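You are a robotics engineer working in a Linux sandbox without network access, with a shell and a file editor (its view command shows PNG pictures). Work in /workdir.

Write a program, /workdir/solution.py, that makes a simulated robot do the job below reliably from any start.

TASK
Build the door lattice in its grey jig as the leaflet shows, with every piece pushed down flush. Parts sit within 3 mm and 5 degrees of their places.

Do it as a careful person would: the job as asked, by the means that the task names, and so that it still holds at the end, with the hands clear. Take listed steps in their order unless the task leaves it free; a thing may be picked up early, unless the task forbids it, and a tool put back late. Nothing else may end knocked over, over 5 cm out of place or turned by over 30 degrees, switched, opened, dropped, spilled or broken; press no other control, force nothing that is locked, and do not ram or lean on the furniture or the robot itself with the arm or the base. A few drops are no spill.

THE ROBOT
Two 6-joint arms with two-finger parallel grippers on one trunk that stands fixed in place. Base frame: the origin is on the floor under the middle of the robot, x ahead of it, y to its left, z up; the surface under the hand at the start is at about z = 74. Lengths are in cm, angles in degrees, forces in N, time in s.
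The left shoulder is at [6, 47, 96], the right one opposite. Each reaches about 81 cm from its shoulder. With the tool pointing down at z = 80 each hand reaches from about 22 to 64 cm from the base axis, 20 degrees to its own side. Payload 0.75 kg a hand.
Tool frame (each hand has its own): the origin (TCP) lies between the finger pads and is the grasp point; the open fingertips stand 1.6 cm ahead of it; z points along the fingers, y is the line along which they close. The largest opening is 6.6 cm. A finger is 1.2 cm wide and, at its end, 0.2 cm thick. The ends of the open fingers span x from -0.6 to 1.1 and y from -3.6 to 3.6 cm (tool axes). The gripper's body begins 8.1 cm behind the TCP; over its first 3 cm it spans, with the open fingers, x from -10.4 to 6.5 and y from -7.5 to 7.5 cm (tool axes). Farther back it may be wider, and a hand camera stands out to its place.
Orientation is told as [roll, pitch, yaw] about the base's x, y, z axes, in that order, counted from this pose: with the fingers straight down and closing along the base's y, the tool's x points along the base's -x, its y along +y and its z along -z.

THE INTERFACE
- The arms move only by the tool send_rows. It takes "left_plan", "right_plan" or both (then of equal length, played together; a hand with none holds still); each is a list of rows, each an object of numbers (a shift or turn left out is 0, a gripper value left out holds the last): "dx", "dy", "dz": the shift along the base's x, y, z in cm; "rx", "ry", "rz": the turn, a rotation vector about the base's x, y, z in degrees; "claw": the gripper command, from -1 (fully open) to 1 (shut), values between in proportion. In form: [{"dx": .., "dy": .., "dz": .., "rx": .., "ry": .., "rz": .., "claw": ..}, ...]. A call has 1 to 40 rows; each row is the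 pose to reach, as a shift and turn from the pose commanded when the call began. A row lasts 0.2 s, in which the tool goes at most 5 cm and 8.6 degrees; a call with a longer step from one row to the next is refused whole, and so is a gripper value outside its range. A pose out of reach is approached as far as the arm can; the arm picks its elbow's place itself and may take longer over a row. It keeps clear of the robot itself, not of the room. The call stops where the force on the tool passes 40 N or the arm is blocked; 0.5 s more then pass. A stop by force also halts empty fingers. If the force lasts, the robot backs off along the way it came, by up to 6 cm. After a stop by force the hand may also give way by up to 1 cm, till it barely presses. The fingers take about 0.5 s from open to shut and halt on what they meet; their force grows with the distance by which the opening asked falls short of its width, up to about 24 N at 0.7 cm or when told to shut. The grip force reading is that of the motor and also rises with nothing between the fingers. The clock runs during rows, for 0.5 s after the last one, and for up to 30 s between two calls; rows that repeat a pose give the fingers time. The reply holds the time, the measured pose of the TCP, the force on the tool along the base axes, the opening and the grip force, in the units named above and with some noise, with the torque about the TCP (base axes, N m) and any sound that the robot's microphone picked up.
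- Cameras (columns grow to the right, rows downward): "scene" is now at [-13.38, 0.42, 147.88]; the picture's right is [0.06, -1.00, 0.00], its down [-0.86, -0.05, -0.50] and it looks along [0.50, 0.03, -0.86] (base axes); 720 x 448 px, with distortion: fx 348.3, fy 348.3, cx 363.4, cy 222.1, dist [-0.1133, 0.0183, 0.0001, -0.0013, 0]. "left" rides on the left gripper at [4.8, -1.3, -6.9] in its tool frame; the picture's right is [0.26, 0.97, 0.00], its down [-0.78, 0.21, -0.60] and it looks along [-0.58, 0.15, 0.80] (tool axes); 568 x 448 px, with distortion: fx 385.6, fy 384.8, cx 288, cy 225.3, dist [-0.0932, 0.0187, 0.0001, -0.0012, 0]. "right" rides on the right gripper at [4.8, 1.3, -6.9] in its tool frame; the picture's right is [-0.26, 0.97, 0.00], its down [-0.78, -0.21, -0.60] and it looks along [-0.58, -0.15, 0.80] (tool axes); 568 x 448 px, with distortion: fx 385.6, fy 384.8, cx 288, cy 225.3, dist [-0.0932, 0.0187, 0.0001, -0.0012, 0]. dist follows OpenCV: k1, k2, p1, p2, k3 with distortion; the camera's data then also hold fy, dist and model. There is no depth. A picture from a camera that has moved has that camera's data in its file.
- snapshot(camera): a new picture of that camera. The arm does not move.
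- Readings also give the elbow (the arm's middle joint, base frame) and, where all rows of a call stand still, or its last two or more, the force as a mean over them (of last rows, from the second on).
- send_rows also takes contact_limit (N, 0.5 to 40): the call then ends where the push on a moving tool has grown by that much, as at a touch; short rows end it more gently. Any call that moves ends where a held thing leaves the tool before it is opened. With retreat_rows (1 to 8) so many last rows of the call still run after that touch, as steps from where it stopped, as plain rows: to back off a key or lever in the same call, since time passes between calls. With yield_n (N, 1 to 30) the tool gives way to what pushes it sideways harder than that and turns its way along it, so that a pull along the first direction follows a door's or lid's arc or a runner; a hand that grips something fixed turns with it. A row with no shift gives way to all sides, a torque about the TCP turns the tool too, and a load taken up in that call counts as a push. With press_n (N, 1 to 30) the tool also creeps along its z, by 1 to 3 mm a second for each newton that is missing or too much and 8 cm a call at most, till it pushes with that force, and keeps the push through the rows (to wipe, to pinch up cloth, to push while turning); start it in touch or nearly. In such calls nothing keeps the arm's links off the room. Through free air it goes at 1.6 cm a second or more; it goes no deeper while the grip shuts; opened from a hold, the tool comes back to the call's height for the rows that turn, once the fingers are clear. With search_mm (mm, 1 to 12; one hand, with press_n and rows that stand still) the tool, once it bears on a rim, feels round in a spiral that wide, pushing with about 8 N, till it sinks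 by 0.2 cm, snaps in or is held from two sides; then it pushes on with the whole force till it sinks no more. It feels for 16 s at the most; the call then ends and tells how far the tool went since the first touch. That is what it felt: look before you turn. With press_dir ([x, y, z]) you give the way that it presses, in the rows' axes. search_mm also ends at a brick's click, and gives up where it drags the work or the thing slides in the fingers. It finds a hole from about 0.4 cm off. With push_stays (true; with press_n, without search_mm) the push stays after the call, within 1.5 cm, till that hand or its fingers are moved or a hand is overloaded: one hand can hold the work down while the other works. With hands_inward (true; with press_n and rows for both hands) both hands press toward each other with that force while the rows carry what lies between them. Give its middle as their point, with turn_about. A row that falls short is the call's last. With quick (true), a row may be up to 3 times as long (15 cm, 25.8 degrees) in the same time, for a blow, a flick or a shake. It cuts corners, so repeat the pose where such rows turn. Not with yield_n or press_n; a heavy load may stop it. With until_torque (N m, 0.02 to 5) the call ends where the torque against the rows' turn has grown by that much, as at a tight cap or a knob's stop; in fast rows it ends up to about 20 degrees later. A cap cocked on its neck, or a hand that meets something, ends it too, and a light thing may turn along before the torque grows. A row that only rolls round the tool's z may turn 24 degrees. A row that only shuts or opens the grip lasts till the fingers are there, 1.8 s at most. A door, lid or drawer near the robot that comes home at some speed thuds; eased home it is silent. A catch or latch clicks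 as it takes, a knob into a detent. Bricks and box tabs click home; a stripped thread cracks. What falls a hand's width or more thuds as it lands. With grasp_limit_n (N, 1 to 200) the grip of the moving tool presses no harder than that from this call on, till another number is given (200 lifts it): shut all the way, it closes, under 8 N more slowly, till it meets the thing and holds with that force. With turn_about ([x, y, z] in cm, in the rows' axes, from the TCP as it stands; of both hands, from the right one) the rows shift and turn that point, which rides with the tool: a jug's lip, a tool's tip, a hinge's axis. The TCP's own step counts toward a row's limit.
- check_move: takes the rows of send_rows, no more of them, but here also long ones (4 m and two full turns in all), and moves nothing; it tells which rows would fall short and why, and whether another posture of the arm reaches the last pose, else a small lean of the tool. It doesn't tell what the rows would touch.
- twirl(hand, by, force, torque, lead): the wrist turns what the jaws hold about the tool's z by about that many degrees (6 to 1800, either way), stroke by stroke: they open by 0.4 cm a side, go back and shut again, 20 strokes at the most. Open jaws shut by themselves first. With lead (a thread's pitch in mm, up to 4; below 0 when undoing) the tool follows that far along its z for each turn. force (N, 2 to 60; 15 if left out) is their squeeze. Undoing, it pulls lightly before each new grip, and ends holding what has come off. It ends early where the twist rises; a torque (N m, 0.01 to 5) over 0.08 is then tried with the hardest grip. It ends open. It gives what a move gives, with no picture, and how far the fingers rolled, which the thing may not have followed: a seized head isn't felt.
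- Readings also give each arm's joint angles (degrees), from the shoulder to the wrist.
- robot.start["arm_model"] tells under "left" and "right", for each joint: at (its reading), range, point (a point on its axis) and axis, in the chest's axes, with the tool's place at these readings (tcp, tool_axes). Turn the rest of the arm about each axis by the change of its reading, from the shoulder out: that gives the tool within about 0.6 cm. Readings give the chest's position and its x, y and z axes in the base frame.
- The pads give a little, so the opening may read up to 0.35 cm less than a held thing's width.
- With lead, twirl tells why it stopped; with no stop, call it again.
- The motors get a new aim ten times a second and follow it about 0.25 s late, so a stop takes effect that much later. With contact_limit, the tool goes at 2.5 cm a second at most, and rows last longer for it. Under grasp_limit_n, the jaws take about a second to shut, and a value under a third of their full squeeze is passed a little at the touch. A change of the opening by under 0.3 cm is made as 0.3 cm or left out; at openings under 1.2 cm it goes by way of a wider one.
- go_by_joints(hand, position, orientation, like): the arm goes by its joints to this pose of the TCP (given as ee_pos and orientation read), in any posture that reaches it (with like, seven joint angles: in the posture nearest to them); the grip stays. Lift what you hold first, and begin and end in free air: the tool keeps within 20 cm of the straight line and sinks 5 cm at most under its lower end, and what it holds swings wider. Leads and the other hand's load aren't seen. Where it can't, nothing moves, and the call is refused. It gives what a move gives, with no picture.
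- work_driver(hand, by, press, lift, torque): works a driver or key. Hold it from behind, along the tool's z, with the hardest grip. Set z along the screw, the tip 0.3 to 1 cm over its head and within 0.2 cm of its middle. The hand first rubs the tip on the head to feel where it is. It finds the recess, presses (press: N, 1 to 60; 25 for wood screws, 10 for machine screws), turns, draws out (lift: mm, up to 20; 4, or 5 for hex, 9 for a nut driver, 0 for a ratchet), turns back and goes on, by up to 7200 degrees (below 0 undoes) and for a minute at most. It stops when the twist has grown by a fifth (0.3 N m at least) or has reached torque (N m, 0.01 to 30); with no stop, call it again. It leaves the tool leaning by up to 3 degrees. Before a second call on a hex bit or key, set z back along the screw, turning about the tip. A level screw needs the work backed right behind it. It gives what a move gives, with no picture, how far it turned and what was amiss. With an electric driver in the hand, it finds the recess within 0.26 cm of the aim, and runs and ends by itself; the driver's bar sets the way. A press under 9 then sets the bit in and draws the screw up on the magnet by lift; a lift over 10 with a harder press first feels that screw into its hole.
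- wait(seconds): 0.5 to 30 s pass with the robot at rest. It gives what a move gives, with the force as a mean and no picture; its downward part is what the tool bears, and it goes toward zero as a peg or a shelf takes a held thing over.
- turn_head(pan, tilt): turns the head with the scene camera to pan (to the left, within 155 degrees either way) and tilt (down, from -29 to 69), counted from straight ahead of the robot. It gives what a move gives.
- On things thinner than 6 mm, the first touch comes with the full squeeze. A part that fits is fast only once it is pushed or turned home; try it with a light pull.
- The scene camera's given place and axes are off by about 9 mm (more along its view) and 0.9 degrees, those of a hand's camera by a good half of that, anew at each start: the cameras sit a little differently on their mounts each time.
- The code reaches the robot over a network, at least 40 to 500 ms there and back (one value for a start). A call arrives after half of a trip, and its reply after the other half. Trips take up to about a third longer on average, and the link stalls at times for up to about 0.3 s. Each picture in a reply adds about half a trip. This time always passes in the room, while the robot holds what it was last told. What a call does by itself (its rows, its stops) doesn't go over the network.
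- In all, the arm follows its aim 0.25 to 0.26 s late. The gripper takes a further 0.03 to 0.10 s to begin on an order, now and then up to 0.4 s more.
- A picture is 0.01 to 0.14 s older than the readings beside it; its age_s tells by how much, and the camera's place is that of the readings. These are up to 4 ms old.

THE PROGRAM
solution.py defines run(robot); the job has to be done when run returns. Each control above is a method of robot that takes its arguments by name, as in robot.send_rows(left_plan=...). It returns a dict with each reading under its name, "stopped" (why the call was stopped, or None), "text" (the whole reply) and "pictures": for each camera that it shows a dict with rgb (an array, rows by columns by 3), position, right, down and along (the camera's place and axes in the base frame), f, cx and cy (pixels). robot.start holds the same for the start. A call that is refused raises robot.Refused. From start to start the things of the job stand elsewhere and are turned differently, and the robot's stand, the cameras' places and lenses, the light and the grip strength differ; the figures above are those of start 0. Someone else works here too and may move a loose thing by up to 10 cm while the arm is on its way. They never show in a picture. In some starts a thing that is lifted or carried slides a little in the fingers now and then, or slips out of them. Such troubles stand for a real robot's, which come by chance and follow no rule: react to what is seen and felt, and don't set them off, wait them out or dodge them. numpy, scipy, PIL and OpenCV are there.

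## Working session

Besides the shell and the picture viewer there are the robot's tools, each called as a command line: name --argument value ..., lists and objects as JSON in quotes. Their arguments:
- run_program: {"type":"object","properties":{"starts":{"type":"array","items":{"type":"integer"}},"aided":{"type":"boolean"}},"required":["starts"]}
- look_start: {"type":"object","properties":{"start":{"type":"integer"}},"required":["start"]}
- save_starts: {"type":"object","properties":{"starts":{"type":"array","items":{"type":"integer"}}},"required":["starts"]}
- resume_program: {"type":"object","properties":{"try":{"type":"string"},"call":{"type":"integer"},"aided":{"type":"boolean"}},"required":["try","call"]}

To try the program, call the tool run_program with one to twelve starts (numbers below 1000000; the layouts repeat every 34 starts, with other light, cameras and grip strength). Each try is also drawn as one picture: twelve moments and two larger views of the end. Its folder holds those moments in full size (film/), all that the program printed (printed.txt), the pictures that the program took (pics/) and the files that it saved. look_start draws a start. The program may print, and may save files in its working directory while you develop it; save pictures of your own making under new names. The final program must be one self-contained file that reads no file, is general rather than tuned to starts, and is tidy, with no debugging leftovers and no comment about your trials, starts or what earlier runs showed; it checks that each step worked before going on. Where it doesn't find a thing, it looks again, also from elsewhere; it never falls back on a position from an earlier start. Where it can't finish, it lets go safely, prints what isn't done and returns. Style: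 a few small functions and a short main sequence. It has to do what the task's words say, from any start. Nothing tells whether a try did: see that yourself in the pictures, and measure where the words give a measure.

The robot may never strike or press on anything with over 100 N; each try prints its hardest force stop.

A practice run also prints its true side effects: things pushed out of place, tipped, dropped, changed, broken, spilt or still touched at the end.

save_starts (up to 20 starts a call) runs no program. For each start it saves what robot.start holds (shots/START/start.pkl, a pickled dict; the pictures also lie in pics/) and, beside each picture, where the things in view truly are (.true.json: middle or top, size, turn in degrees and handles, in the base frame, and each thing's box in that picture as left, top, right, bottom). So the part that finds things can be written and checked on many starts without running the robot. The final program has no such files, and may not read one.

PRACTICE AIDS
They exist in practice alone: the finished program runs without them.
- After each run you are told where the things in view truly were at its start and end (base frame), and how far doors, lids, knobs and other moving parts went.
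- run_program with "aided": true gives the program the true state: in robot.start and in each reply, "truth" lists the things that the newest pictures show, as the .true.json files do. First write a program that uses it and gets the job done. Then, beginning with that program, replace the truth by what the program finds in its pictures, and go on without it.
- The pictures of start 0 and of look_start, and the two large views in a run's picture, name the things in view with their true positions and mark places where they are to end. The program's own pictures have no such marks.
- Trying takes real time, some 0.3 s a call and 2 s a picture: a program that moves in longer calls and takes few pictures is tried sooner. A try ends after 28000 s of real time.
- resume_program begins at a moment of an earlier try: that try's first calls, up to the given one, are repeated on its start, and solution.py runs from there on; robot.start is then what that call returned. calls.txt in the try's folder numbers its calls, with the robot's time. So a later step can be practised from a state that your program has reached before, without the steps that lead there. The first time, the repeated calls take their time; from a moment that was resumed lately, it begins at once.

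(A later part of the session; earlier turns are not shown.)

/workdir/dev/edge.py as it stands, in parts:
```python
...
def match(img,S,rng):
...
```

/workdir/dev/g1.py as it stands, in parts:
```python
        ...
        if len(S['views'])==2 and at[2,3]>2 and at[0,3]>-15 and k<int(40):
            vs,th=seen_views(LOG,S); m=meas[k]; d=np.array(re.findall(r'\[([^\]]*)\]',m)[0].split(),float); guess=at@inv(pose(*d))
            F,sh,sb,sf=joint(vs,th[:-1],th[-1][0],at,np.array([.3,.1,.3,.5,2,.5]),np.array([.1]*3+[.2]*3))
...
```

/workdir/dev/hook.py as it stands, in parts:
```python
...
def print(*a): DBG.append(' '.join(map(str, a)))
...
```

View /workdir/runs/063_start172/film.png

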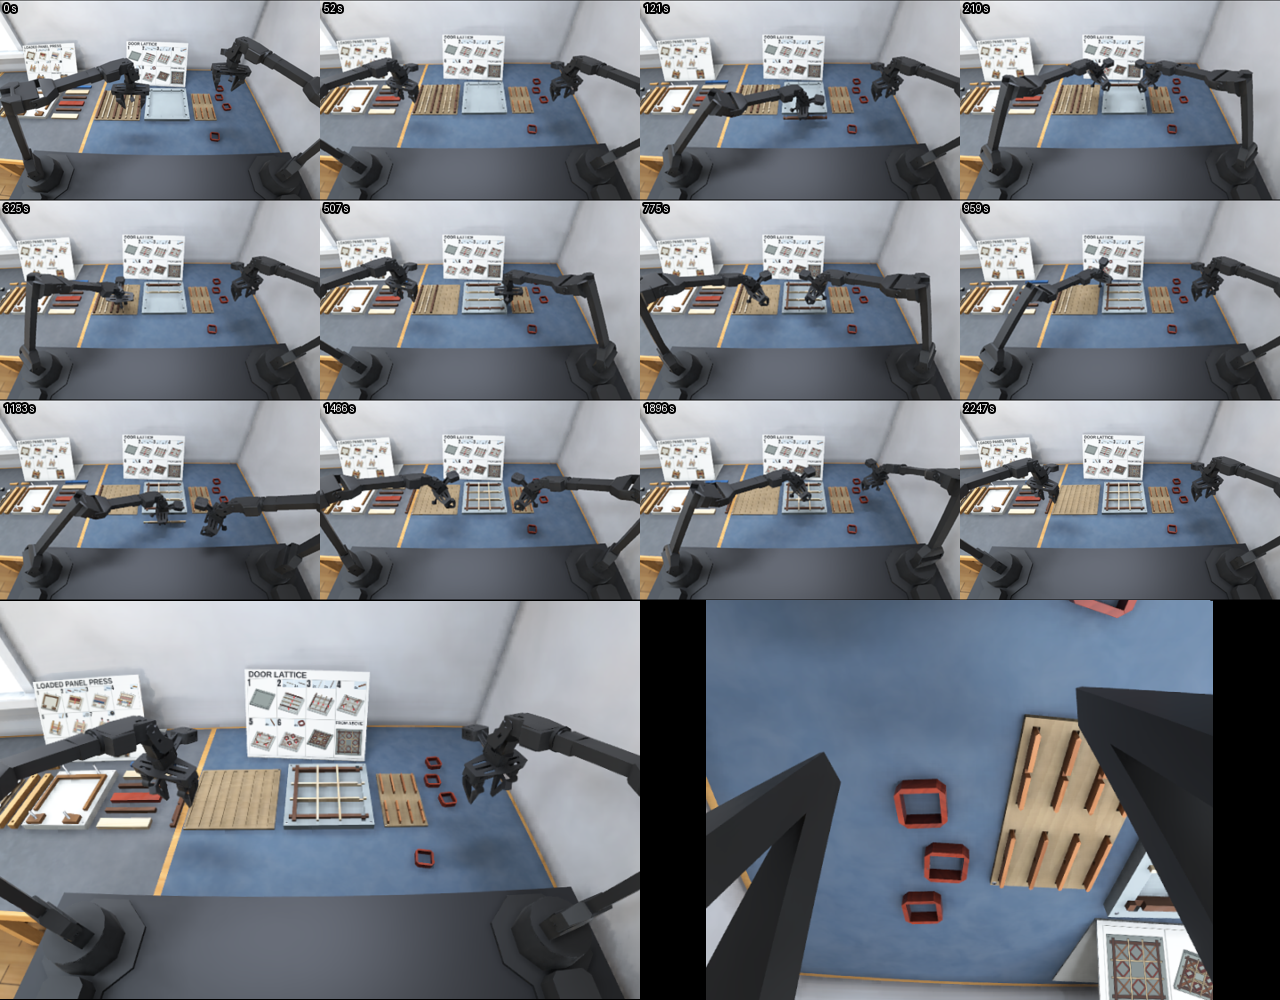

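```bash
cd /workdir && python3 - <<'EOF'
import re
def show(run,a,b,maxn=200,w=170):
    L=open(f'runs/{run}/dbg.txt').read().split('\n')
    i=[k for k,l in enumerate(L) if re.match(a,l)][0]
    n=0
    for l in L[i:]:
        if re.match(b,l) or n>maxn: break
        if l.startswith(('    look','      settle')): continue
        print(re.sub(' +',' ',l)[:w]); n+=1
show('063_start175','strip 6 right',r'      # 92 ')
print('=========')
show('063_start176','strip 6 right',r'      # 123 ')
show('063_start176',r'      # 142 ',r'      # 147 ')
EOF
```

```text
strip 6 right (0, 2.0, 0.0, 180, 20) [ 6.6 -6.6 -0.1] 2.6
 measure strip 6 0.91 [ 0.02 0. -0. -0.02 0.06 0.03] [ 4.32 -21.19 -1. -0.02 0.06 0.03]
 # 78 call 917
 gripped 0.37 [ 0.03 -0.04 -0.1 0.18 0.2 0.2 ]
POINT strip 6 held 921
 sight strip 6 0.68 [-0.05 0.01 -0.04 0.05 -0.51 0.01] [ 6.41 -6.62 2.56 -0.01 -0.17 -134.98]
 # 79 call 928
 go along=[0. 0.] up=[1.6 1.05] -> [-0.18 -0.01 1.18 0.18 -1.27 -0.14] 1.22
 go up=1.12 ahead=0 left=0 down=0 -> [-0.17 -0.02 1.18 -0.11 -1.27 0.08] 1.22
 sight strip 6 0.59 [-0.07 0.02 0.01 0.42 -4.47 -0.01] [ 6.73 -6.4 1.22 3.95 1.17 -135.07]
 # 80 call 938
 hold down left -3.3 1.5 [-13.74 -33.16 -43.56]
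 press 2 [-0.1 0.1 0.06]
 press 9 [-0.02 0.02 0.03]
 press 22 [-0.05 0.05 0.03]
 sight strip 6 0.47 [ 0.05 -0.01 -0.12 0.05 1.37 0. ] [ 6.27 -6.79 3.04 -1.53 -1.03 -135. ]
 # 81 call 955
 go along=[0. 0.] up=[1.55 1.05] -> [ 0.11 -0.09 1.25 0.11 -0. 0.14] 1.25
 go up=1.15 ahead=0 left=0 down=0 -> [-0.01 -0.04 1.22 0.09 0.4 0.03] 1.21
 sight strip 6 0.47 [-0.15 0. -0.07 0. -2.07 0.01] [ 6.55 -6.53 1.25 2.61 0.97 -135.03]
 # 82 call 965
 measure strip 6 0.85 [-0.01 -0.19 1.25 5.89 -2.17 -0.21] [ 6.73 -6.74 1.15 6.44 0.25 44.75]
 # 83 call 974
strip 6 right (0, 1.0, 0.0, 180, 25) [ 6.6 -6.6 -0.1] 2.5
 measure strip 6 0.71 [ 0.05 -0.01 -0. 0.02 0.01 -0.15] [ 6.77 -6.71 1.15 6.45 0.28 44.6 ]
 # 84 call 978
 gripped 0.44 [ 0.1 -0.13 0.05 0.21 0.42 -0.15]
POINT strip 6 held+ 984
 go along=[0. 0.] up=[1.6 1.05] -> [-0.09 -0. 1.18 -0.27 -1.4 -0.12] 1.2
 go up=1.1 ahead=0 left=0 down=0 -> [-0.11 0. 1.15 0.11 -1.49 -0.2 ] 1.18
 sight strip 6 0.35 [-0.05 0. -0.09 0.01 -0.89 0.01] [ 6.66 -6.57 1.16 -0.62 -0.64 -135.26]
 # 85 call 992
 measure strip 6 0.9 [ 0.01 -0.03 1.29 -0.66 0.86 -0.44] [ 6.62 -6.61 1.19 -0.97 0.55 44.56]
 # 86 call 1000
 push strip 6 right [0. 0. 0.8] [ 7.85 -29.31 29.31] 26
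 press 2 [0.15 0.07 1.35]
 press 9 [0.18 0.08 1.28]
 press 16 [0.06 0.01 1.29]
 press 26 [0.07 0. 1.18]
 press 26 [ 0.07 -0.01 1.18]
 measure strip 6 0.91 [-0.03 -0.04 1.29 -1.67 0.54 -0.34] [ 6.61 -6.65 1.19 -1.8 -0.14 44.66]
 # 87 call 1017
 push strip 6 right [-2.2 0. 0.8] [ 6.54 -24.42 29.52] 28
 press 2 [0.05 0.1 1.33]
 press 9 [0.11 0.06 1.25]
 press 16 [-0.09 -0.16 0.42]
 press 28 [ 0.01 -0.2 0.36]
 press 28 [ 0.1 -0.23 0.35]
 measure strip 6 0.15 [ 0.02 0.02 1.09 -1.27 -4.07 -1.04] [ 6.6 -6.57 0.99 0.4 -4.35 43.94]
 # 88 call 1032
 measure strip 6 0.16 [ 0.13 0.27 0.74 -1.9 -4.49 2.11] [ 6.51 -6.32 0.64 -0.04 -5.01 47.08]
 # 89 call 1032
 measure strip 6 0.19 [-0.02 0.41 1.72 -2.6 -5.09 6.16] [ 6.31 -6.37 0.82 -0.49 -5.89 50.77]
 # 90 call 1036
 seek strip 6 6.6 -6.7 0.79 [ 7.72 -7.27 0.81 1.13 -5.3 20.15]
 measure strip 6 0.85 [ -0.06 -0.02 -0.21 102.5 -3.98 12.67] [ 7.69 -7.3 0.59 103.24 10.28 31.88]
 # 91 call 1040
strip 6 right (-90, 2.7, 0.0, 0, 20) [-19. 0. 3.] 8.7
 measure strip 6 0.84 [ 0.02 0.01 0. 0. 0.01 -0.17] [ 7.7 -7.29 0.61 103.21 10.44 31.77]
=========
strip 6 right (0, 1.4, 0.0, 180, 25) [ 6.6 -6.6 -0.1] 2.8
 measure strip 6 0.92 [ 0.01 0. -0. -0. 0.04 -0.01] [ 4.31 -21.19 -1. -0. 0.04 -0.01]
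 # 118 call 1247
 gripped 0.42 [ 0.13 -0.04 -0.14 -0. 0.15 -0.16]
POINT strip 6 held 1253
 sight strip 6 0.62 [-0.05 -0. -0.04 0.09 -0.81 0.05] [ 6.6 -6.6 2.63 0.99 -0.22 -135.79]
 # 119 call 1260
 go along=[0. 0.] up=[1.6 1.05] -> [-0.42 -0.16 1.54 0.2 -0.52 -0.12] 1.56
 go up=1.41 down=2 -> [-0.19 0.09 1.75 -0.14 -1.1 -0.05] 1.78
 go up=1.63 down=2 -> [-0.2 -0.13 1.52 0.06 -1.09 0.22] 1.54
 go along=[ 0.2 -0.2 0. 0. 0. ] aside=[ 0. 0. 0.2 -0.2 0. ] ahead=[ 1. -1. 0. 0. 0.] left=[ 0. 0. 1. -1. 0.] -> [-0.21 0.01 1.49 0.23 -0.99 0.02] 1.51
 go up=1.36 down=2 -> [-0.24 -0.03 1.5 0.13 -0.8 0.02] 1.51
 go along=[ 0.2 -0.2 0. 0. 0. ] aside=[ 0. 0. 0.2 -0.2 0. ] ahead=[ 1. -1. 0. 0. 0.] left=[ 0. 0. 1. -1. 0.] -> [-0.09 0.33 1.12 0.05 -1.31 -0.37] 1.15
 go up=1.05 ahead=0 left=0 down=0 -> [-0.17 0.13 0.99 0.13 -0.92 -0.31] 1.01
 sight strip 6 0.49 [ 0.01 0. 0.13 0.03 -7.59 0.04] [ 6.78 -6.52 1.02 7.86 3.46 -135.28]
 # 120 call 1275
 hold down left -3.3 1.5 [ -9.16 -34.19 -29.05]
 press 2 [ 0.07 -0. 0.09]
 press 9 [ 0.11 -0. 0.05]
 press 22 [0.14 0.02 0.06]
 sight strip 6 0.43 [-0.1 -0.15 0.57 -0.78 1.84 -0.31] [ 5.29 -7.21 2.02 -2.44 -0.14 -134.44]
 # 121 call 1291
 sight strip 6 0.48 [ 0.05 0.12 -0.66 0.9 -2.55 -0.09] [ -20.28 -0.09 3.35 3.53 0.07 -135.34]
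 # 122 call 1298
 go up=-0.15 -> [-0.13 -0.09 0.04 -0.12 0.38 -0.05] 0.03
 measure bar 1 0.99 [-0.01 -0.01 0.04 -0.52 -0.07 0.02] [10.19 -0.01 -0.07 -3.55 -3.69 89.98]
 # 142 call 1378
 gripped 0.4 [-0.02 0.04 -0.2 -0.22 0.03 -0.09]
POINT strip 6 held+ 1382
 sight strip 6 0.76 [-0. 0. -0. 0.01 0.04 0.01] [ 6.58 -6.76 2.56 -0.37 -0.26 -135.66]
 # 143 call 1389
 go along=[0. 0.] up=[1.6 1.05] -> [-0.21 -0.04 1.44 0.01 -1. 0.09] 1.49
 go up=1.34 down=2 -> [-0.2 0.11 1.43 0.11 -1.09 0.09] 1.48
 go up=1.33 down=2 -> [-0.1 0.19 1.43 0.11 -1.31 -0.19] 1.49
 go along=[ 0.2 -0.2 0. 0. 0. ] aside=[ 0. 0. 0.2 -0.2 0. ] ahead=[ 1. -1. 0. 0. 0.] left=[ 0. 0. 1. -1. 0.] -> [-0.19 -0.02 1.44 0. -1.02 -0.12] 1.49
 go up=1.34 down=2 -> [-0.11 -0.05 1.42 0.01 -1.11 -0.04] 1.47
 go along=[ 0.2 -0.2 0. 0. 0. ] aside=[ 0. 0. 0.2 -0.2 0. ] ahead=[ 1.5 -1.5 0. 0. 0. ] left=[ 0. 0. 1.5 -1.5 0. ] -> [ 0.28 0.63 0.75 0.05 -2.3 -0.38] 0.85
 go up=0.75 ahead=0 left=0 down=0 -> [ 0.11 0.34 0.57 0.13 -1.6 -0.28] 0.64
 sight strip 6 0.68 [-0.1 0. 0.15 -0.01 -8.9 -0.05] [ 6.86 -6.8 0.76 8.6 3.43 -135.01]
 # 144 call 1404
 hold down left -3.3 1.5 [ -9.16 -34.19 -29.05]
 press 2 [ 0.04 -0. 0.09]
 press 9 [0.04 0.02 0.07]
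 press 22 [0.06 0.05 0.05]
 sight strip 6 0.58 [-0.76 -0.08 0.65 0.03 -0.87 -0.2 ] [ 6.89 -7.57 4.28 4.78 0.09 -135.81]
 # 145 call 1421
 STOP 1423 stopped in row 7 (right hand): the held thing left the tool; the commanded pose is now the measured one
strip 6: the right arm was stopped
 measure strip 6 0.0 [ 0.03 -0.11 -0.45 0.32 0.31 1.43] [ -3.2 -4.64 -1.35 0.52 -0.23 -134.06]
 # 146 call 1434
 seek strip 6 -3.1 -4.7 0.88 [ 4.69 -7.44 2.72 6.73 10.43 -20.3 ]
 seek strip 6 4.7 -7.4 0.85 [ 6.08 -7.87 2.5 -1.12 7.39 -8.21]
 measure strip 6 0.65 [ 0.11 -0.14 -0.24 4.47 7.49 1.26] [ 6.15 -8.03 2.25 3.96 14.54 -7.31]
```

```bash
cd /workdir && cat > dev/u1.py <<'EOF'
# u1.py strips runs... : each seating attempt of the strips: start miss, steps, the sight after it (along/aside/heights)
import sys,re,glob
import numpy as np
from scipy.spatial.transform import Rotation as R
np.set_printoptions(precision=2,suppress=True)
V=lambda s:np.array(s.split(),float)
for k in sys.argv[1]:
  for pat in sys.argv[2:]:
    for d in sorted(glob.glob(f'/workdir/runs/{pat}_*')):
        try: L=open(d+'/dbg.txt').read().split('\n')
        except: continue
        on=False; out=''
        for l in L:
            b=re.findall(r'\[([^\]]*)\]',l)
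            m=re.match(r'(\w+ \d) (left|right) \((.*)\)',l)
            if m:
                on=m[1]==f'strip {k}' and abs(V(b[0])[0])<8
                if on: goal=V(b[0]); out+=f' |{m[2][0]} '+','.join(m[3].replace(' ','').split(',')[i] for i in (1,3,4))
            if l.startswith('POINT') and 'done' in l: on=False
            if not on: continue
            if l.startswith('      go'):
                v=V(b[-1]); 
                if 'ahead=[' in l: out+=f' ~({v[0]:.2f},{v[1]:.2f},{v[2]:.2f})'
                elif 'along' in l: out+=f' G({v[0]:.2f},{v[1]:.2f},{v[2]:.2f})'
            if l.startswith(('    sight strip '+k,'    measure strip '+k)):
                v=V(b[1]); M=R.from_rotvec(v[3:],degrees=True).as_matrix()
                if v[2]<2.0 and np.abs(v[:2]-goal[:2]).max()<2:
                    e=M.T@np.r_[v[:2]-goal[:2],0]; h=v[2]+.1
                    out+=f' {l.split()[0][0].upper()}[{e[0]:.2f},{e[1]:.2f} {h+4.18*M[2,0]:.1f}/{h-4.18*M[2,0]:.1f}]'
            if l.startswith('   hold down'): out+=' LIFT'
            if l.startswith('   push'): out+=' P'
        if out: print(k,d.split('/')[-1].replace('start',''),out.replace('0.','.')[:int(__import__('os').environ.get('W',230))])
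EOF
python3 dev/u1.py 6 057 058 059 061 062 063
```

```text
6 059_116  |r 2.0,180,20 S[-.08,.01 .8/1.5] M[.08,-.03 1.6/.7] P M[.00,.03 .0/.0]
6 059_117  |r 1.4,180,25 ~(-.00,.02,1.37) ~(-.06,.01,1.30) ~(-.01,-.01,1.02) S[-.02,.01 .7/1.5] M[.01,.01 1.6/.7] P M[.13,.02 -.0/.0]
6 059_119  |r 1.4,180,25 ~(-.03,-.04,1.43) ~(-.04,.02,1.40) ~(-.04,-.03,1.39) ~(-.05,-.01,1.38) S[-.16,.03 1.2/1.5] M[-.07,-.00 1.2/1.5] P M[-.01,.02 .1/1.5] P M[.03,-.03 .3/-.0] P M[-.04,-.02 .0/.0]
6 059_136  |r 1.4,180,25 ~(-.02,-.02,1.41) ~(-.07,-.02,1.38) ~(-.04,-.03,1.31) ~(-.06,-.03,1.29) S[-.14,-.06 1.1/1.6] M[-.08,-.01 1.0/1.6] P M[-.06,.01 .2/1.0] P M[-.06,.04 .2/.0] P M[-.04,.03 .0/.0]
6 059_137  |r 1.4,180,25 ~(-.01,.03,1.40) ~(-.01,.04,1.21) S[-.00,.06 .9/1.5] M[-.04,-.07 1.5/1.0] P M[-.01,.01 .2/1.2] P M[.04,.03 .5/-.0] P M[.01,-.03 .0/.0]
6 059_138  |r 1.4,180,25 ~(.03,.02,1.36) ~(.01,-.00,1.34) ~(-.01,.01,1.26) S[-.05,.08 1.1/1.5] M[.01,-.04 1.5/1.1] P M[-.04,-.01 -.0/.4] P M[.06,.01 .1/.0]
6 059_139  |r 1.4,180,25 ~(-.06,-.01,1.43) ~(-.02,-.02,1.42) ~(.02,-.01,1.21) S[-.04,.03 1.0/1.5] M[-.01,-.02 1.5/1.0] P M[-.01,-.01 .2/1.1] P M[.04,-.02 .4/-.0] P M[.01,.01 -.0/.1]
6 059_140  |r 1.4,180,25 ~(-.13,-.01,1.38) ~(-.00,.01,1.37) ~(-.00,.03,1.25) S[.01,.02 1.2/1.4] M[-.03,-.04 1.4/1.2] P M[-.03,-.01 .0/.0]
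6 059_141  |r 2.0,180,20 ~(.00,-.02,1.44) ~(.08,-.03,1.04) S[.02,.01 .9/1.4] M[-.04,-.01 1.4/.8] P M[-.02,.02 .0/.2] P M[-.04,-.01 .1/-.0]
6 059_143  |r 1.4,180,25 ~(-.08,-.02,1.39) ~(-.05,.00,1.34) ~(-.05,.00,1.30) ~(-.03,-.02,1.23) S[-.06,.01 1.1/1.5] M[.08,-.04 1.5/1.1] P M[-.02,-.01 .1/1.4] P M[.01,.00 .5/.0] P M[-.01,.00 -.0/.2] P M[.02,-.01 .1/.0]
6 059_144  |r 1.4,180,25 ~(-.05,-.01,1.31) ~(-.08,.00,1.30) S[-.09,.02 1.2/1.5] M[-.08,.01 1.2/1.5] P M[.01,.01 .1/1.5] P M[-.04,-.01 -.0/.5] P M[.00,.00 .1/-.0]
6 061_116  |r 2.0,180,20 ~(.05,.04,1.23) S[-.01,.04 1.2/1.2] M[.01,-.04 1.3/1.2] P M[.13,-.05 .0/.0]
6 061_136  |r 1.4,180,25 S[-.18,-.05 1.2/1.2] ~(-.07,.00,1.19) S[.01,.01 1.2/1.3] M[-.03,-.07 1.3/1.2] P M[.01,-.01 .5/.8] P M[.03,-.05 .8/-.0] P M[-.03,-.00 -.0/.3] P M[.08,-.03 .0/.0]
6 061_141  |r .0,0,25 ~(.01,.01,1.41) ~(.07,.03,1.33) ~(.04,.03,1.29) S[.03,.08 1.3/1.3] M[.00,.00 1.3/1.2] P M[.03,-.00 .0/-.0]
6 061_142  |r 1.4,180,25 ~(-.04,-.08,1.43) ~(-.06,-.05,1.35) ~(-.05,-.06,1.32) ~(-.08,-.07,1.28) S[.04,-.05 1.2/1.5] M[.13,-.02 1.6/1.1] P M[-.01,-.04 1.5/.4] P M[.02,.04 .0/.4] P M[-.05,.05 .0/.0]
6 061_145  |r 1.4,180,25 ~(-.00,-.02,1.46) ~(-.03,-.05,1.38) ~(-.03,-.04,1.31) ~(-.01,-.07,1.23) S[.01,-.03 1.0/1.5] M[-.06,-.01 1.5/1.0] P M[-.03,.02 .3/1.3] P M[-.01,.03 1.1/.0] P M[-.06,.04 .0/.2] P M[-.05,.04 .1/.0]
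6 061_148  |r 1.4,180,25 ~(-.02,.02,1.32) ~(-.04,.01,1.29) S[-.05,.01 1.2/1.4] M[.02,.05 1.3/1.4] P M[.07,-.03 .0/-.0]
6 061_149  |r 1.4,180,25 ~(-.04,.00,1.43) ~(-.04,.01,1.38) ~(-.05,-.00,1.33) ~(-.09,-.00,1.31) S[-.11,-.01 1.1/1.6] M[-.11,.05 1.1/1.6] P M[-.04,-.04 1.5/.3] P M[.06,-.00 .0/.0]
6 061_150  |r 2.0,180,20 ~(.06,.07,1.34) ~(.11,-.01,1.04) S[.04,-.01 .9/1.4] M[-.05,-.04 1.5/.8] P M[-.00,-.04 .2/1.1] P M[.04,-.01 .6/-.0] P M[-.02,-.01 -.0/.2] P M[.01,-.00 .0/.1]
6 061_151  |r 1.4,180,25 S[-.01,.01 1.0/1.4] M[-.07,.00 1.4/1.1] P M[.01,.03 .0/.1]
6 061_152  |r 2.0,180,20 ~(-.24,-.04,1.23) S[-.27,.03 1.1/1.6] S[.02,.02 1.2/1.2] M[-.08,-.02 1.3/1.2] P M[.12,.01 .0/.0]
6 062_146  |r 2.0,180,20 G(-.10,.01,1.12) S[-.08,-.00 1.1/1.5] M[.02,-.02 1.6/1.2] P M[-.01,.03 .3/1.0] P M[.03,.01 .5/.0] P M[-.01,.00 .0/.1]
6 062_147  |r 1.4,180,25 G(-.03,.03,1.17) S[-.02,-.02 1.2/1.2] M[-.01,-.01 1.3/1.2] P M[-.05,.01 -.0/.0]
6 062_153  |r 1.0,180,25 G(-.08,-.03,1.38) ~(-.05,-.06,1.21) S[-.05,-.09 1.3/1.2] M[.04,.01 1.2/1.3] P M[.06,.02 -.0/.0]
6 062_154  |r 1.0,180,25 G(-.10,.07,1.31) ~(-.08,.03,1.17) S[-.12,.01 1.0/1.1] M[-.00,-.01 1.2/1.1] P M[.04,.01 .0/-.0]
6 062_155  |r 1.0,180,25 G(-.12,.02,1.40) S[-.13,.01 1.0/1.3] M[-.00,-.01 1.3/1.1] P M[-.02,-.01 .0/.0]
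6 062_170  |r 1.0,180,25 G(-.06,-.02,1.31) ~(-.04,-.04,1.23) S[.01,-.06 1.2/1.2] M[-.02,-.01 1.3/1.2] P M[-.01,.03 .0/.0]
6 062_171  |r 1.0,180,25 G(-.09,-.01,1.34) ~(-.07,-.02,1.20) S[-.07,.00 1.2/1.2] M[.03,-.00 1.2/1.2] P M[.01,-.01 .0/.0]
6 063_147  |r 1.4,180,25 G(-.09,-.00,1.32) ~(-.12,.01,1.27) ~(-.11,.01,1.25) S[-.03,-.03 1.2/1.4] M[.01,-.02 1.4/1.2] P M[.01,-.08 .6/.8] P M[.01,-.08 .6/.8] P M[.01,-.08 .6/.8] P M[.01,-.09 .6/.8] P M[.06,-.06 .8/-.0] P M[.10,-.03 .0/.0]
6 063_173  |r 1.0,180,25 G(-.17,.00,1.48) ~(-.15,.00,1.45) ~(-.15,-.02,1.34) ~(-.13,-.05,1.30) S[-.16,.01 1.1/1.6] M[.16,-.03 1.6/1.1] P M[.04,-.02 1.5/.7] P M[-.04,.03 -.0/.6] P M[-.02,-.02 .0/.0]
6 063_174  |r 1.0,180,25 G(-.04,-.04,1.19) S[.00,-.06 1.2/1.0] M[.03,.00 1.0/1.2] P M[-.03,.03 1.0/.9] P M[-.04,-.00 .0/.0]
6 063_175  |r 2.0,180,20 G(-.18,-.01,1.18) S[-.23,-.05 1.1/1.6] LIFT G(.11,-.09,1.25) S[-.01,-.08 1.2/1.5] M[-.01,-.19 1.4/1.1] |r 1.0,180,25 M[.04,-.20 1.4/1.1] G(-.09,-.00,1.18) S[-.06,.02 1.3/1.2] M[.01,-.02 1.2/1.4] P M[-.03,-.04 1.3/1.
6 063_176  |r 1.4,180,25 G(-.42,-.16,1.54) ~(-.21,.01,1.49) ~(-.09,.33,1.12) S[-.18,.07 .6/1.6] LIFT P P P |r 2.7,180,20 G(-.21,-.04,1.44) ~(-.19,-.02,1.44) ~(.28,.63,.75) S[-.04,.33 .3/1.4] LIFT
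6 063_177  |r 1.0,180,25 G(-.26,.04,1.50) ~(-.18,.01,1.42) ~(-.18,.03,1.39) ~(-.17,.02,1.37) ~(-.16,-.02,1.34) S[-.25,.02 1.2/1.6] G(-.02,-.05,1.46) ~(-.01,-.02,1.41) ~(-.02,-.04,1.37) ~(-.02,-.04,1.36) ~(-.04,-.04,1.30) S[-.01,-.08 1.9/1.7
```

```bash
cd /workdir && W=200 python3 dev/u1.py 51 061 062 063; W=150 python3 dev/u1.py 78 062 063
```

```text
5 061_116  |l 2.7,180,30 S[-.25,.06 1.2/1.7] LIFT |l 2.0,180,30 ~(.01,.07,1.28) S[-.06,.08 1.3/1.3] M[-.03,.03 1.3/1.3] P M[.00,.03 .1/.0]
5 061_136  |l 2.7,180,30 ~(.02,-.00,1.34) ~(-.08,-.01,1.26) S[-.01,-.03 1.3/1.4] M[-.03,-.04 1.3/1.4] P M[-.01,-.04 -.0/-.0]
5 061_141  |l 2.7,180,30 ~(-.06,-.01,1.39) ~(-.04,-.03,1.34) ~(-.06,-.04,1.32) ~(-.06,-.06,1.29) S[-.13,.01 1.3/1.5] M[-.05,-.02 1.2/1.6] P M[.01,.02 .1/1.5] P M[.01,-.00 .1/.0]
5 061_142  |l 2.7,180,30 ~(.01,-.04,1.33) ~(.00,-.04,1.28) S[-.08,-.04 1.2/1.5] M[-.01,-.06 1.2/1.5] P M[.01,-.02 .0/.0]
5 061_145  |l 2.7,180,30 ~(-.04,-.00,1.29) S[-.04,.00 1.2/1.6] M[-.05,-.01 1.1/1.6] P M[.08,-.01 .2/1.5] P M[.06,-.01 .2/1.5] P M[-.03,.01 .1/-.0]
5 061_146  |l 2.7,180,30 ~(-.05,-.00,1.29) ~(-.03,-.00,1.32) ~(-.02,-.04,1.05) S[.09,.01 1.0/1.9] LIFT |l 2.7,180,30 ~(.33,.09,1.60) ~(.29,.11,1.55) ~(.30,.14,1.51) ~(.39,.08,1.51) LIFT
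5 061_148  |l 2.7,180,30 ~(-.00,.03,1.32) ~(-.08,-.03,1.27) S[-.04,.01 1.3/1.5] M[-.04,-.01 1.2/1.5] P M[.02,.01 -.0/-.0]
5 061_149  |l 2.7,180,30 S[-.03,.01 1.2/1.4] M[.04,-.01 1.1/1.5] P M[.00,.01 -.0/1.6] P M[.02,.05 .0/1.3] P M[-.01,.03 .0/-.0]
5 061_150  |l 2.0,180,30 ~(.04,-.02,1.27) S[.04,-.04 1.3/1.3] M[.06,-.04 1.2/1.4] P M[-.01,-.04 .0/.1]
5 061_151  |l 2.7,180,30 S[-.08,.01 1.1/1.5] M[.04,-.00 1.1/1.4] P M[.02,.02 .0/-.0]
5 061_152  |l 2.7,180,30 ~(-.03,.04,1.35) ~(-.05,.01,1.27) S[-.05,.05 1.2/1.4] M[-.02,.02 1.2/1.4] P M[-.01,.00 .0/1.5] P M[-.01,-.01 .0/.0]
5 062_146  |l 2.7,180,30 G(-.20,-.08,1.52) S[-.06,.01 1.2/1.5] M[-.06,-.03 1.1/1.5] P M[.00,.00 .3/1.1] P M[-.02,.01 .0/-.0]
5 062_147  |l 2.0,180,34 G(-.14,-.26,1.50) ~(-.05,-.04,1.37) ~(.02,.02,.97) S[.01,-.01 1.0/1.5] M[.00,.00 .9/1.5] M[.01,-.01 .9/1.5] M[.01,-.01 .9/1.5] M[.00,.00 .9/1.5] M[.00,.00 .9/1.5] M[.00,.00 .9/1.5] |l 2
5 062_153  |l 2.7,180,30 G(-.42,-.03,1.68) ~(-.05,-.01,1.16) S[-.06,.02 1.1/1.4] M[.04,-.04 1.0/1.5] P M[-.11,.01 -.0/-.0]
5 062_154  |l 2.7,180,30 G(-.14,-.18,1.46) S[-.01,-.08 1.2/1.9] M[.07,-.01 1.1/1.8] P M[.22,-.02 1.8/-.0] |l 2.7,180,41 M[.25,-.02 1.8/.0] LIFT G(-.13,.03,1.42) S[-.01,.01 .9/1.9] M[.02,-.01 .9/1.8] P P M[.04,.
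5 062_155  |l 2.7,180,30 G(-.13,-.09,1.31) ~(-.04,-.02,1.33) ~(-.10,.00,.87) S[-.11,-.01 1.0/1.4] M[-.01,-.05 1.0/1.4] P M[-.01,-.03 1.3/.1] P M[-.11,-.03 .0/.2]
5 062_170  |l 2.7,180,30 G(-.05,.02,1.38) ~(.03,.03,1.10) S[.11,.02 1.2/1.2] M[.01,-.01 1.2/1.3] P M[.03,.00 -.0/-.0]
5 062_171  |l 2.7,180,30 G(-.11,.03,1.29) S[-.09,.02 1.3/1.2] M[.00,-.01 1.3/1.2] P M[-.01,-.01 .0/.0]
5 063_147  |l 2.0,180,34 G(-.01,-.01,1.41) ~(.00,.00,1.34) ~(.03,-.00,1.24) S[-.03,.03 1.3/1.3] M[.02,-.01 1.3/1.3] P M[-.08,-.01 .0/.1]
5 063_173  |l 2.7,180,30 G(-.10,.02,1.42) S[-.12,-.01 1.1/1.8] M[-.09,-.01 1.1/1.8] P M[-.01,-.02 .1/1.5] P M[.04,.01 .3/.0] P M[-.10,-.00 .0/.1]
5 063_174  |l 2.7,180,30 G(-.02,-.04,1.30) ~(-.07,-.01,1.25) ~(-.01,-.01,1.02) S[-.04,.00 1.1/1.4] M[-.00,-.03 1.0/1.4] P M[.01,-.02 .0/.1]
5 063_175  |l 2.0,180,34 G(-.36,-.23,1.73) ~(-.04,-.00,1.07) S[-.11,.00 1.1/1.4] M[-.04,-.01 1.0/1.4] P M[-.11,.00 .0/.0]
5 063_176  |l 2.7,180,30 G(-.01,.02,1.18) S[.01,.06 1.2/1.5] M[.05,-.01 1.2/1.5] P M[.00,.00 .1/1.5] P M[.02,.01 .1/1.5] P M[.05,.04 .3/1.5] P M[.05,.04 .3/1.5] P M[-.02,.02 .1/.0]
5 063_177  |l 2.0,180,30 G(-.15,-.03,1.45) ~(-.16,.04,1.24) S[-.16,.02 1.2/1.6] M[-.13,.01 1.1/1.7] P M[-.03,.01 .2/1.6] P M[.01,.01 .0/.0]
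1 061_116  |r 2.7,180,44 S[.06,-.02 1.2/1.4] M[-.03,-.03 1.4/1.2] P M[-.06,-.06 .1/.7] P M[-.00,-.04 .2/.0] P M[-.02,-.05 .0/.0]
1 061_136  |r 2.7,180,47 ~(-.01,-.04,1.20) S[-.04,-.03 1.2/1.4] M[.01,-.00 1.1/1.5] P M[-.02,-.04 .0/-.0]
1 061_141  |r 2.7,180,44 ~(.09,-.02,1.33) ~(.07,-.02,1.24) S[.02,.01 1.2/1.4] M[-.03,-.00 1.4/1.2] P M[-.02,-.06 .0/1.0] P M[.02,-.04 .1/.0]
1 061_142  |r 2.7,180,47 S[.01,.01 1.2/1.4] M[-.01,-.03 1.4/1.2] P M[-.01,-.05 -.0/1.3] P M[.01,-.04 .3/-.0] P M[-.00,-.01 .0/-.0]
1 061_145  |r 2.7,180,47 ~(.03,-.02,1.33) ~(.01,-.02,1.27) S[-.01,-.03 1.3/1.3] M[-.01,.02 1.4/1.3] P M[-.01,.03 -.0/-.0]
1 061_146  |r 2.7,180,44 S[-.05,-.02 1.1/1.5] M[-.04,.04 1.4/.4] P M[-.06,.05 .7/.4] P M[-.05,.01 -.0/.3] P M[-.02,-.01 .1/-.0]
1 061_147  |r 2.7,180,47 S[-.08,-.04 1.1/1.6] M[.03,-.04 1.5/.1] P M[.06,-.27 1.4/-.2] |l 2.2,-90,44 M[.07,-.22 1.5/-.1] M[.05,-.24 1.4/-.1] |l 2.2,-90,47 M[.07,-.19 1.5/-.1] P P M[.95,-.58 -.1/-.7] M[.54,-.18 
1 061_148  |r 2.7,180,47 S[-.04,.01 1.0/1.4] M[.01,-.02 1.4/1.0] P M[.01,-.05 .1/1.2] P M[.04,-.02 .5/-.1] P M[-.01,-.03 -.0/.1]
1 061_149  |r 2.7,180,47 ~(.09,-.04,1.18) S[-.01,-.03 1.2/1.4] M[-.04,.01 1.4/1.1] P M[-.03,.03 .3/1.0] P M[-.01,.01 .5/-.0] P M[-.04,.01 .0/.1]
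1 061_150  |r 2.7,180,44 ~(.08,-.02,1.30) S[.01,.03 1.2/1.4] M[-.05,-.02 1.4/1.2] P M[-.04,.04 -.0/.3] P M[.00,.00 .1/.0]
1 061_151  |r 2.7,180,47 ~(.11,-.04,.89) S[-.17,.11 .9/1.7] ~(.27,-.08,1.63) ~(.23,-.01,1.64) ~(.25,-.03,1.61) ~(.21,-.02,1.58) S[.29,.04 1.6/1.6] S[.06,.01 1.2/1.5] M[-.06,-.01 1.4/1.2] P M[-.05,.02 -.0/-.0]
1 061_152  |r 2.7,180,47 S[-.01,-.01 1.3/1.4] M[.00,.00 1.5/1.2] P M[-.02,-.05 .0/.0]
1 062_146  |r 2.7,180,44 G(-.00,-.02,1.29) ~(.08,-.03,1.11) S[.01,-.03 1.2/1.4] M[.01,-.03 1.4/1.2] P M[-.01,-.05 .3/1.2] P M[-.00,-.07 .6/-.0] P M[-.04,-.03 -.0/.2] P M[-.03,-.03 .0/-.0]
1 062_147  |r 2.7,180,47 G(-.03,.01,.81) S[-.05,-.01 .8/1.5] LIFT |r 2.7,180,47 G(-.11,-.01,1.37) ~(-.03,-.06,1.28) ~(-.05,-.02,1.20) S[-.00,-.01 1.2/1.4] M[-.01,.00 1.4/1.2] P M[-.05,-.02 .1/1.3] P M[-.01,-.01
1 062_153  |r 2.7,180,44 G(-.05,-.07,1.33) S[.02,-.01 1.3/1.2] M[-.01,-.01 1.3/1.2] P M[-.00,-.03 -.0/1.1] P M[.02,-.02 .2/-.0] P M[-.01,-.01 -.0/-.0]
1 062_154  |r 2.7,180,47 G(-.04,.04,1.33) ~(.01,.02,1.24) ~(-.02,.03,1.15) S[-.03,.03 1.2/1.3] M[.03,-.01 1.3/1.2] P M[-.04,.01 -.0/.8] P M[-.01,.01 .2/-.0] P M[-.01,-.00 .0/.0]
1 062_155  |r 2.7,180,47 G(-.12,.04,1.32) ~(-.01,.01,1.19) S[-.08,.05 1.2/1.3] M[.06,-.04 1.3/1.2] P M[.01,-.01 -.0/.6] P M[.02,-.04 .1/.0]
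1 062_170  |r 2.7,180,47 G(-.11,-.07,1.26) S[-.05,-.02 1.2/1.2] M[.04,.01 1.2/1.2] P M[-.02,-.05 .1/.7] P M[-.00,-.04 .1/-.0]
1 062_171  |r 2.7,180,47 |r 2.7,180,47 G(-.07,-.01,1.44) ~(.02,-.06,1.33) ~(.08,-.05,1.26) S[.04,-.03 1.2/1.4] M[-.05,-.01 1.4/1.2] P M[-.01,-.06 .0/.0]
1 063_147  |r 2.7,180,47 |r 2.7,180,47 |r 2.7,180,47 G(-.11,-.03,1.35) ~(-.09,-.02,1.26) ~(-.11,.02,1.19) S[-.04,.04 1.2/1.3] M[-.00,-.01 1.3/1.3] P M[-.02,.02 .2/1.2] P M[.00,.04 .5/-.0] P M[-.01,.01 .0/.0]
1 063_173  |r 2.7,180,47 G(-.10,.01,1.28) ~(-.02,.02,1.16) S[-.06,.02 1.3/1.1] M[.00,-.03 1.2/1.3] P M[-.01,-.05 1.1/-.0] P M[-.01,-.01 .0/.3] P M[-.01,-.01 .1/.0]
1 063_174  |r 2.7,180,47 G(-.25,-.09,1.41) ~(.08,-.02,.74) S[-.11,-.09 .9/1.6] LIFT |r 2.7,180,47 G(-.16,-.06,1.11) S[-.13,-.10 1.2/1.6] G(-.13,.03,1.52) ~(-.02,-.07,1.27) S[-.02,-.02 1.2/1.5] M[.02,-.02 1.4/1.
1 063_175  |r 2.7,180,44 G(-.10,.04,1.29) ~(-.05,-.01,1.04) S[-.08,.06 1.0/1.2] M[.01,-.04 1.3/.9] P M[-.03,-.07 .0/.0]
1 063_176  |r 2.7,180,47 G(-.17,.13,1.38) S[-.11,.13 1.0/1.7] LIFT P |r 2.7,180,47 G(-.21,.13,1.23) S[-.20,.06 1.2/1.6] LIFT |r 2.7,180,47 |r 2.7,180,47 G(-.03,.02,.98) S[-.04,.02 1.0/1.4] M[.01,-.00 .4/1.5] P 
1 063_177  |r 2.7,180,44 G(-.09,-.02,1.58) ~(.06,-.06,1.22) S[.01,-.04 1.3/1.3] M[-.01,.01 1.3/1.3] P M[-.04,-.03 .0/.0]
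7 062_146  |r 1.0,180,20 G(-.06,-.02,1.38) ~(-.06,-.00,1.36) ~(-.04,-.03,1.36) ~(-.09,-.03,1.31) ~(-.02,-.03,1.23) S[-.06,.01 1.2/1.1] M[-.00,.04 1.3/1.2] P M[-
7 062_147  |r 1.4,180,20 G(-.17,-.06,1.31) ~(-.07,.01,1.14) S[-.08,-.01 1.3/1.2] M[-.06,.02 1.2/1.2] P M[-.01,.02 .0/.1]
7 062_153  |r 1.0,180,20 G(-.06,-.01,1.31) ~(.00,.05,.97) S[.01,-.06 .7/.7] M[-.06,.05 .8/.6] P M[-.01,.01 -.0/-.0]
7 062_154  |r 1.0,180,20 G(-.06,-.03,1.31) S[-.04,.03 1.3/1.1] M[-.04,.05 1.4/1.1] P M[-.01,.01 .1/.1]
7 062_155  |r 1.0,180,20 G(-.13,-.02,1.32) ~(-.08,-.00,1.24) S[-.18,.00 1.0/1.5] M[-.16,.04 1.0/1.5] P M[-.01,.00 .2/.0] P M[-.03,.01 .0/.0]
7 062_170  |r 1.4,180,20 G(-.09,.04,1.54) ~(-.04,.03,1.52) ~(-.04,.05,1.49) ~(-.02,.06,1.51) ~(-.03,.06,1.43) S[-.06,.11 1.5/1.2] M[-.07,.13 1.6/1.1] P M[.01,.0
7 062_171  |r 1.0,180,20 G(-.04,.02,1.36) ~(-.02,-.00,1.28) ~(-.03,.01,1.24) S[-.04,.03 1.3/1.2] M[-.03,.07 1.3/1.2] P M[.04,.06 -.0/.1]
7 063_147  |r 1.4,180,20 G(-.24,.01,1.23) S[-.16,.02 1.1/1.6] M[-.16,.03 1.1/1.6] P M[.01,.04 .7/.6] P M[-.06,.06 -.0/.0]
7 063_173  |r 1.0,180,20 G(-.10,-.09,1.51) ~(.04,.02,1.43) ~(-.03,-.02,1.27) S[-.08,.02 1.1/1.3] M[-.07,.04 1.1/1.3] P M[-.04,.04 .0/.0]
7 063_174  |r 1.0,180,20 G(-.14,-.03,1.21) S[-.15,-.05 1.1/1.5] M[-.15,.01 1.1/1.5] P M[-.03,-.02 1.2/-.0] P M[-.01,-.04 .3/.1] P M[-.01,-.04 .0/.1]
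7 063_177  |r 1.0,180,20 G(-.06,-.05,1.12) S[-.04,-.04 1.0/1.5] M[.01,.01 .5/1.0] P M[-.01,.02 .7/.0] P M[.03,.01 .0/.1]
8 062_146  |r 1.0,180,0 G(.05,-.08,1.43) ~(.03,-.09,1.43) ~(.02,-.07,1.41) ~(.01,-.08,1.39) ~(.03,-.10,1.38) S[-.02,-.02 1.5/1.3] M[.00,-.06 1.5/1.2] P M[.13,.0
8 062_147  |r 1.0,180,0 G(.07,-.17,1.83) ~(.07,-.11,1.76) ~(.07,-.13,1.75) ~(.07,-.13,1.75) ~(.07,-.14,1.74) S[.13,-.08 1.8/1.8] G(.11,-.14,1.74) ~(.12,-.13,1.7
8 062_153  |r 1.0,180,0 G(-.01,-.04,1.36) ~(-.01,-.07,1.37) ~(.01,-.07,1.36) ~(-.00,-.04,1.28) S[-.01,-.03 1.4/1.0] M[.02,.05 1.1/1.5] P M[.01,.08 1.3/.1] P M[.
8 062_154  |r 1.0,180,0 G(.01,-.04,1.35) ~(-.04,-.03,1.28) ~(-.01,-.06,1.23) S[.02,-.04 1.2/1.0] M[.02,.02 1.1/1.4] P M[-.01,.01 .0/.0]
8 062_155  |r 1.0,180,0 G(.14,.01,1.41) ~(.08,.00,1.42) ~(.07,-.05,1.39) ~(.08,-.04,1.39) ~(.07,-.03,1.40) S[.09,-.01 1.5/1.2] M[-.11,.03 1.2/1.6] P M[-.04,.01 
8 062_170  |r 1.0,180,0 G(.03,-.05,1.39) ~(.02,-.08,1.21) S[-.01,-.05 1.3/1.1] M[.03,.07 1.1/1.3] P M[.06,.04 .0/.1]
8 062_171  |r 1.0,180,0 G(.10,-.06,1.45) ~(.10,-.07,1.43) ~(.08,-.07,1.41) ~(.09,-.06,1.40) ~(.08,-.06,1.40) S[.07,-.03 1.5/1.2] M[.04,-.06 1.6/1.1] P M[-.02,.0
8 063_147  |r 1.0,180,0 G(-.00,-.13,1.48) ~(-.00,-.17,1.46) ~(.00,-.17,1.45) ~(-.00,-.16,1.44) ~(.01,-.11,1.41) S[.02,-.11 1.3/1.5] M[-.03,.11 1.5/1.3] P M[-.01
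8 063_173  |r 1.0,180,0 G(-.03,-.02,1.44) S[-.03,-.03 1.2/1.1] M[-.02,-.05 1.3/1.2] P M[.01,-.00 .0/.1]
8 063_174  |r 1.0,180,0 G(-.14,-.25,1.60) ~(.05,-.13,1.37) ~(.09,-.13,1.28) S[.08,-.11 1.3/1.4] M[.01,.08 1.3/1.3] P M[-.01,.04 .0/.0]
8 063_177  |r 1.0,180,0 G(-.01,-.02,1.44) ~(-.02,-.05,1.42) ~(-.00,-.05,1.36) ~(.00,-.00,1.33) ~(-.01,-.05,1.29) S[.00,.01 1.2/1.3] M[-.01,.01 1.2/1.3] P M[.01,
```

```bash
cd /workdir && cat > dev/u2.py <<'EOF'
import sys,re,glob
import numpy as np
from scipy.spatial.transform import Rotation as R
V=lambda s:np.array(s.split(),float)
for k in sys.argv[1]:
  for pat in sys.argv[2:]:
    for d in sorted(glob.glob(f'/workdir/runs/{pat}_*')):
        L=open(d+'/dbg.txt').read().split('\n'); on=False; st=[]
        for l in L:
            b=re.findall(r'\[([^\]]*)\]',l)
            m=re.match(r'(\w+ \d) (left|right) \((.*)\)',l)
            if m: on=m[1]==f'strip {k}' and abs(V(b[0])[0])<8; key=m[3]; M=None
            if not on: continue
            if l.startswith('    sight'): M=R.from_rotvec(V(b[1])[3:],degrees=True).as_matrix(); st=[]
            if l.startswith('      settle'): st.append(V(b[0]))
            if l.startswith('      go along') and 'ahead' not in l and M is not None:
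                v=V(b[-1]); print(k,d[-12:].replace('start',''),key[3:7],key[-3:],' '.join('(%.2f,%.2f,%.2f)'%tuple(M.T@s) for s in st).replace('0.','.'),'-> G',v[:3],'pitch',v[4])
EOF
python3 dev/u2.py 651 062 063
```

```text
6 062_146 2.0,  20 (.21,-.08,-.37) (-.08,.08,-.14) -> G [-0.1   0.01  1.12] pitch -1.43
6 062_147 1.4,  25 (.12,-.02,-.60) (.04,.01,-.03) -> G [-0.03  0.03  1.17] pitch -2.18
6 062_153 1.0,  25 (.00,-.01,-.16) -> G [-0.08 -0.03  1.38] pitch -2.23
6 062_154 1.0,  25 (.24,.03,-.38) (-.18,.13,.04) (.14,-.06,-.63) (.18,-.02,.11) -> G [-0.1   0.07  1.31] pitch -2.11
6 062_155 1.0,  25 (-.09,.01,-.13) -> G [-0.12  0.02  1.4 ] pitch -1.81
6 062_170 1.0,  25 (.14,.13,-.17) (-.06,-.05,.04) -> G [-0.06 -0.02  1.31] pitch -2.43
6 062_171 1.0,  25 (.15,.02,-.12) (.03,-.06,-.06) -> G [-0.09 -0.01  1.34] pitch -2.16
6 063_147 1.4,  25 (.11,-.09,-.58) (.17,.01,-.39) (-.17,.04,.32) (.03,-.13,-.18) -> G [-0.09 -0.    1.32] pitch -1.98
6 063_173 1.0,  25 (.27,-.06,-.54) (-.04,-.02,-.07) -> G [-0.17  0.    1.48] pitch -1.41
6 063_174 1.0,  25 (.22,-.03,-.31) (-.10,.05,-.31) (.10,-.00,.09) -> G [-0.04 -0.04  1.19] pitch -1.66
6 063_175 2.0,  20 (.18,-.08,-.43) (.28,.01,-.51) (-.16,.18,.24) (.09,-.06,-.12) -> G [-0.18 -0.01  1.18] pitch -1.27
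6 063_175 2.0,  20 (-.05,-.11,-.23) (-.23,.05,.62) (.27,.09,-.31) (.11,.00,-.45) -> G [ 0.11 -0.09  1.25] pitch -0.0
6 063_176 1.4,  25 (-.04,-.09,-.35) (.28,.08,-.55) (-.22,-.34,.23) (.16,.30,-.35) -> G [-0.42 -0.16  1.54] pitch -0.52
6 063_176 2.7,  20 (.08,-.03,-.26) (.10,.22,-.39) (-.06,-.23,-.07) (-.14,-.11,.25) -> G [-0.21 -0.04  1.44] pitch -1.0
6 063_177 1.0,  25 (.22,-.17,-.31) (.09,.00,-.26) (-.11,.06,.16) (-.03,.12,.15) -> G [-0.26  0.04  1.5 ] pitch -1.24
6 063_177 1.0,  25 (.04,-.16,-.15) (.13,.03,-.37) (.07,.11,-.25) (.17,-.01,-.45) -> G [-0.02 -0.05  1.46] pitch -0.39
6 063_177 1.0,  25 (.05,-.07,-.61) (.14,.07,-.34) (.15,-.07,-.59) (-.09,-.10,-.09) -> G [-0.28  0.01  1.46] pitch -0.51
6 063_177 2.0,  20 (.16,-.01,-.50) (-.08,-.14,.10) (.06,.04,-.02) -> G [0.03 0.   0.75] pitch -1.41
5 062_146 2.7,  30 (.12,-.06,-.45) (.01,.11,.02) -> G [-0.2  -0.08  1.52] pitch -1.55
5 062_147 2.0,  34 (-.16,-.07,.29) (.07,.21,-.15) (.02,-.25,.07) (.15,.24,-.43) -> G [-0.14 -0.26  1.5 ] pitch -1.64
5 062_153 2.7,  30 (.05,-.06,-.23) (.05,.06,-.14) -> G [-0.42 -0.03  1.68] pitch -1.0
5 062_154 2.7,  30 (.25,.22,-.42) (-.05,-.12,-.04) -> G [-0.14 -0.18  1.46] pitch -2.18
5 062_154 2.7,  41 (.19,.07,.08) (.16,.06,.04) -> G [-0.13  0.03  1.42] pitch -1.64
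5 062_155 2.7,  30 (.18,-.14,-.36) (-.13,.05,.16) (.17,.21,-.27) (.08,-.06,-.14) -> G [-0.13 -0.09  1.31] pitch -2.16
5 062_170 2.7,  30 (-.03,-.09,.10) -> G [-0.05  0.02  1.38] pitch -1.67
5 062_171 2.7,  30 (.10,-.01,-.10) -> G [-0.11  0.03  1.29] pitch -2.23
5 063_147 2.0,  34 (.04,.02,.13) -> G [-0.01 -0.01  1.41] pitch -1.79
5 063_173 2.7,  30 (.20,.04,-.59) (-.04,.06,-.15) -> G [-0.1   0.02  1.42] pitch -2.07
5 063_174 2.7,  30 (.18,-.02,-.39) (-.15,.16,.12) (.13,.03,-.52) (-.10,-.05,.43) -> G [-0.02 -0.04  1.3 ] pitch -1.7
5 063_175 2.0,  34 (-.03,.21,-.10) (.21,-.15,-.43) (-.10,.04,.25) (.15,-.05,-.40) -> G [-0.36 -0.23  1.73] pitch -1.4
5 063_176 2.7,  30 (.13,-.15,-.25) (-.12,.12,.17) (.13,-.01,-.24) (-.07,-.08,-.04) -> G [-0.01  0.02  1.18] pitch -2.16
5 063_177 2.0,  30 (.02,-.15,-.10) (.21,-.03,-.35) (.07,-.04,-.27) (.01,-.03,-.04) -> G [-0.15 -0.03  1.45] pitch -1.77
1 062_146 2.7,  44 (-.24,.05,.45) (.18,.02,-.43) (.03,-.11,.04) -> G [-0.   -0.02  1.29] pitch -1.94
1 062_147 2.7,  47 (-.11,.06,-.27) (.03,-.07,-.26) (.06,-.16,-.18) (-.19,.16,.23) -> G [-0.03  0.01  0.81] pitch -2.25
1 062_147 2.7,  47 (-.10,.12,-.09) (-.07,-.25,-.22) (-.00,.16,-.16) (-.07,-.00,-.21) -> G [-0.11 -0.01  1.37] pitch -1.0
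1 062_153 2.7,  44 (-.04,.01,-.02) -> G [-0.05 -0.07  1.33] pitch -2.01
1 062_154 2.7,  47 (-.06,-.11,.06) -> G [-0.04  0.04  1.33] pitch -1.79
1 062_155 2.7,  47 (-.01,.04,-.07) -> G [-0.12  0.04  1.32] pitch -1.73
1 062_170 2.7,  47 (-.05,.02,.01) -> G [-0.11 -0.07  1.26] pitch -1.71
1 062_171 2.7,  47 (-.14,.02,.18) (.16,-.08,-.34) (-.01,.04,.18) (-.15,.07,.29) -> G [-0.07 -0.01  1.44] pitch 0.28
1 063_147 2.7,  47 (-.17,-.01,-.12) (-.04,-.02,-.15) -> G [-0.11 -0.03  1.35] pitch -1.29
1 063_173 2.7,  47 (-.03,-.01,.02) -> G [-0.1   0.01  1.28] pitch -1.87
1 063_174 2.7,  47 (-.06,.06,-.01) -> G [-0.25 -0.09  1.41] pitch -1.44
1 063_174 2.7,  47 (.01,.04,.00) -> G [-0.16 -0.06  1.11] pitch -1.75
1 063_174 2.7,  47 (-.05,.12,.04) -> G [-0.13  0.03  1.52] pitch 0.51
1 063_175 2.7,  44 (-.09,.08,.03) -> G [-0.1   0.04  1.29] pitch -1.73
1 063_176 2.7,  47 (-.17,-.16,-.15) (-.02,-.08,-.16) (-.01,-.04,-.05) -> G [-0.17  0.13  1.38] pitch 0.03
1 063_176 2.7,  47 (-.15,-.06,-.07) -> G [-0.21  0.13  1.23] pitch -0.17
1 063_176 2.7,  47 (-.12,-.05,-.22) (-.08,-.07,.07) -> G [-0.03  0.02  0.98] pitch -0.63
1 063_177 2.7,  44 (-.19,-.01,.16) (.10,-.06,-.31) (.05,.06,-.21) (-.16,.13,.42) -> G [-0.09 -0.02  1.58] pitch -1.17
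```

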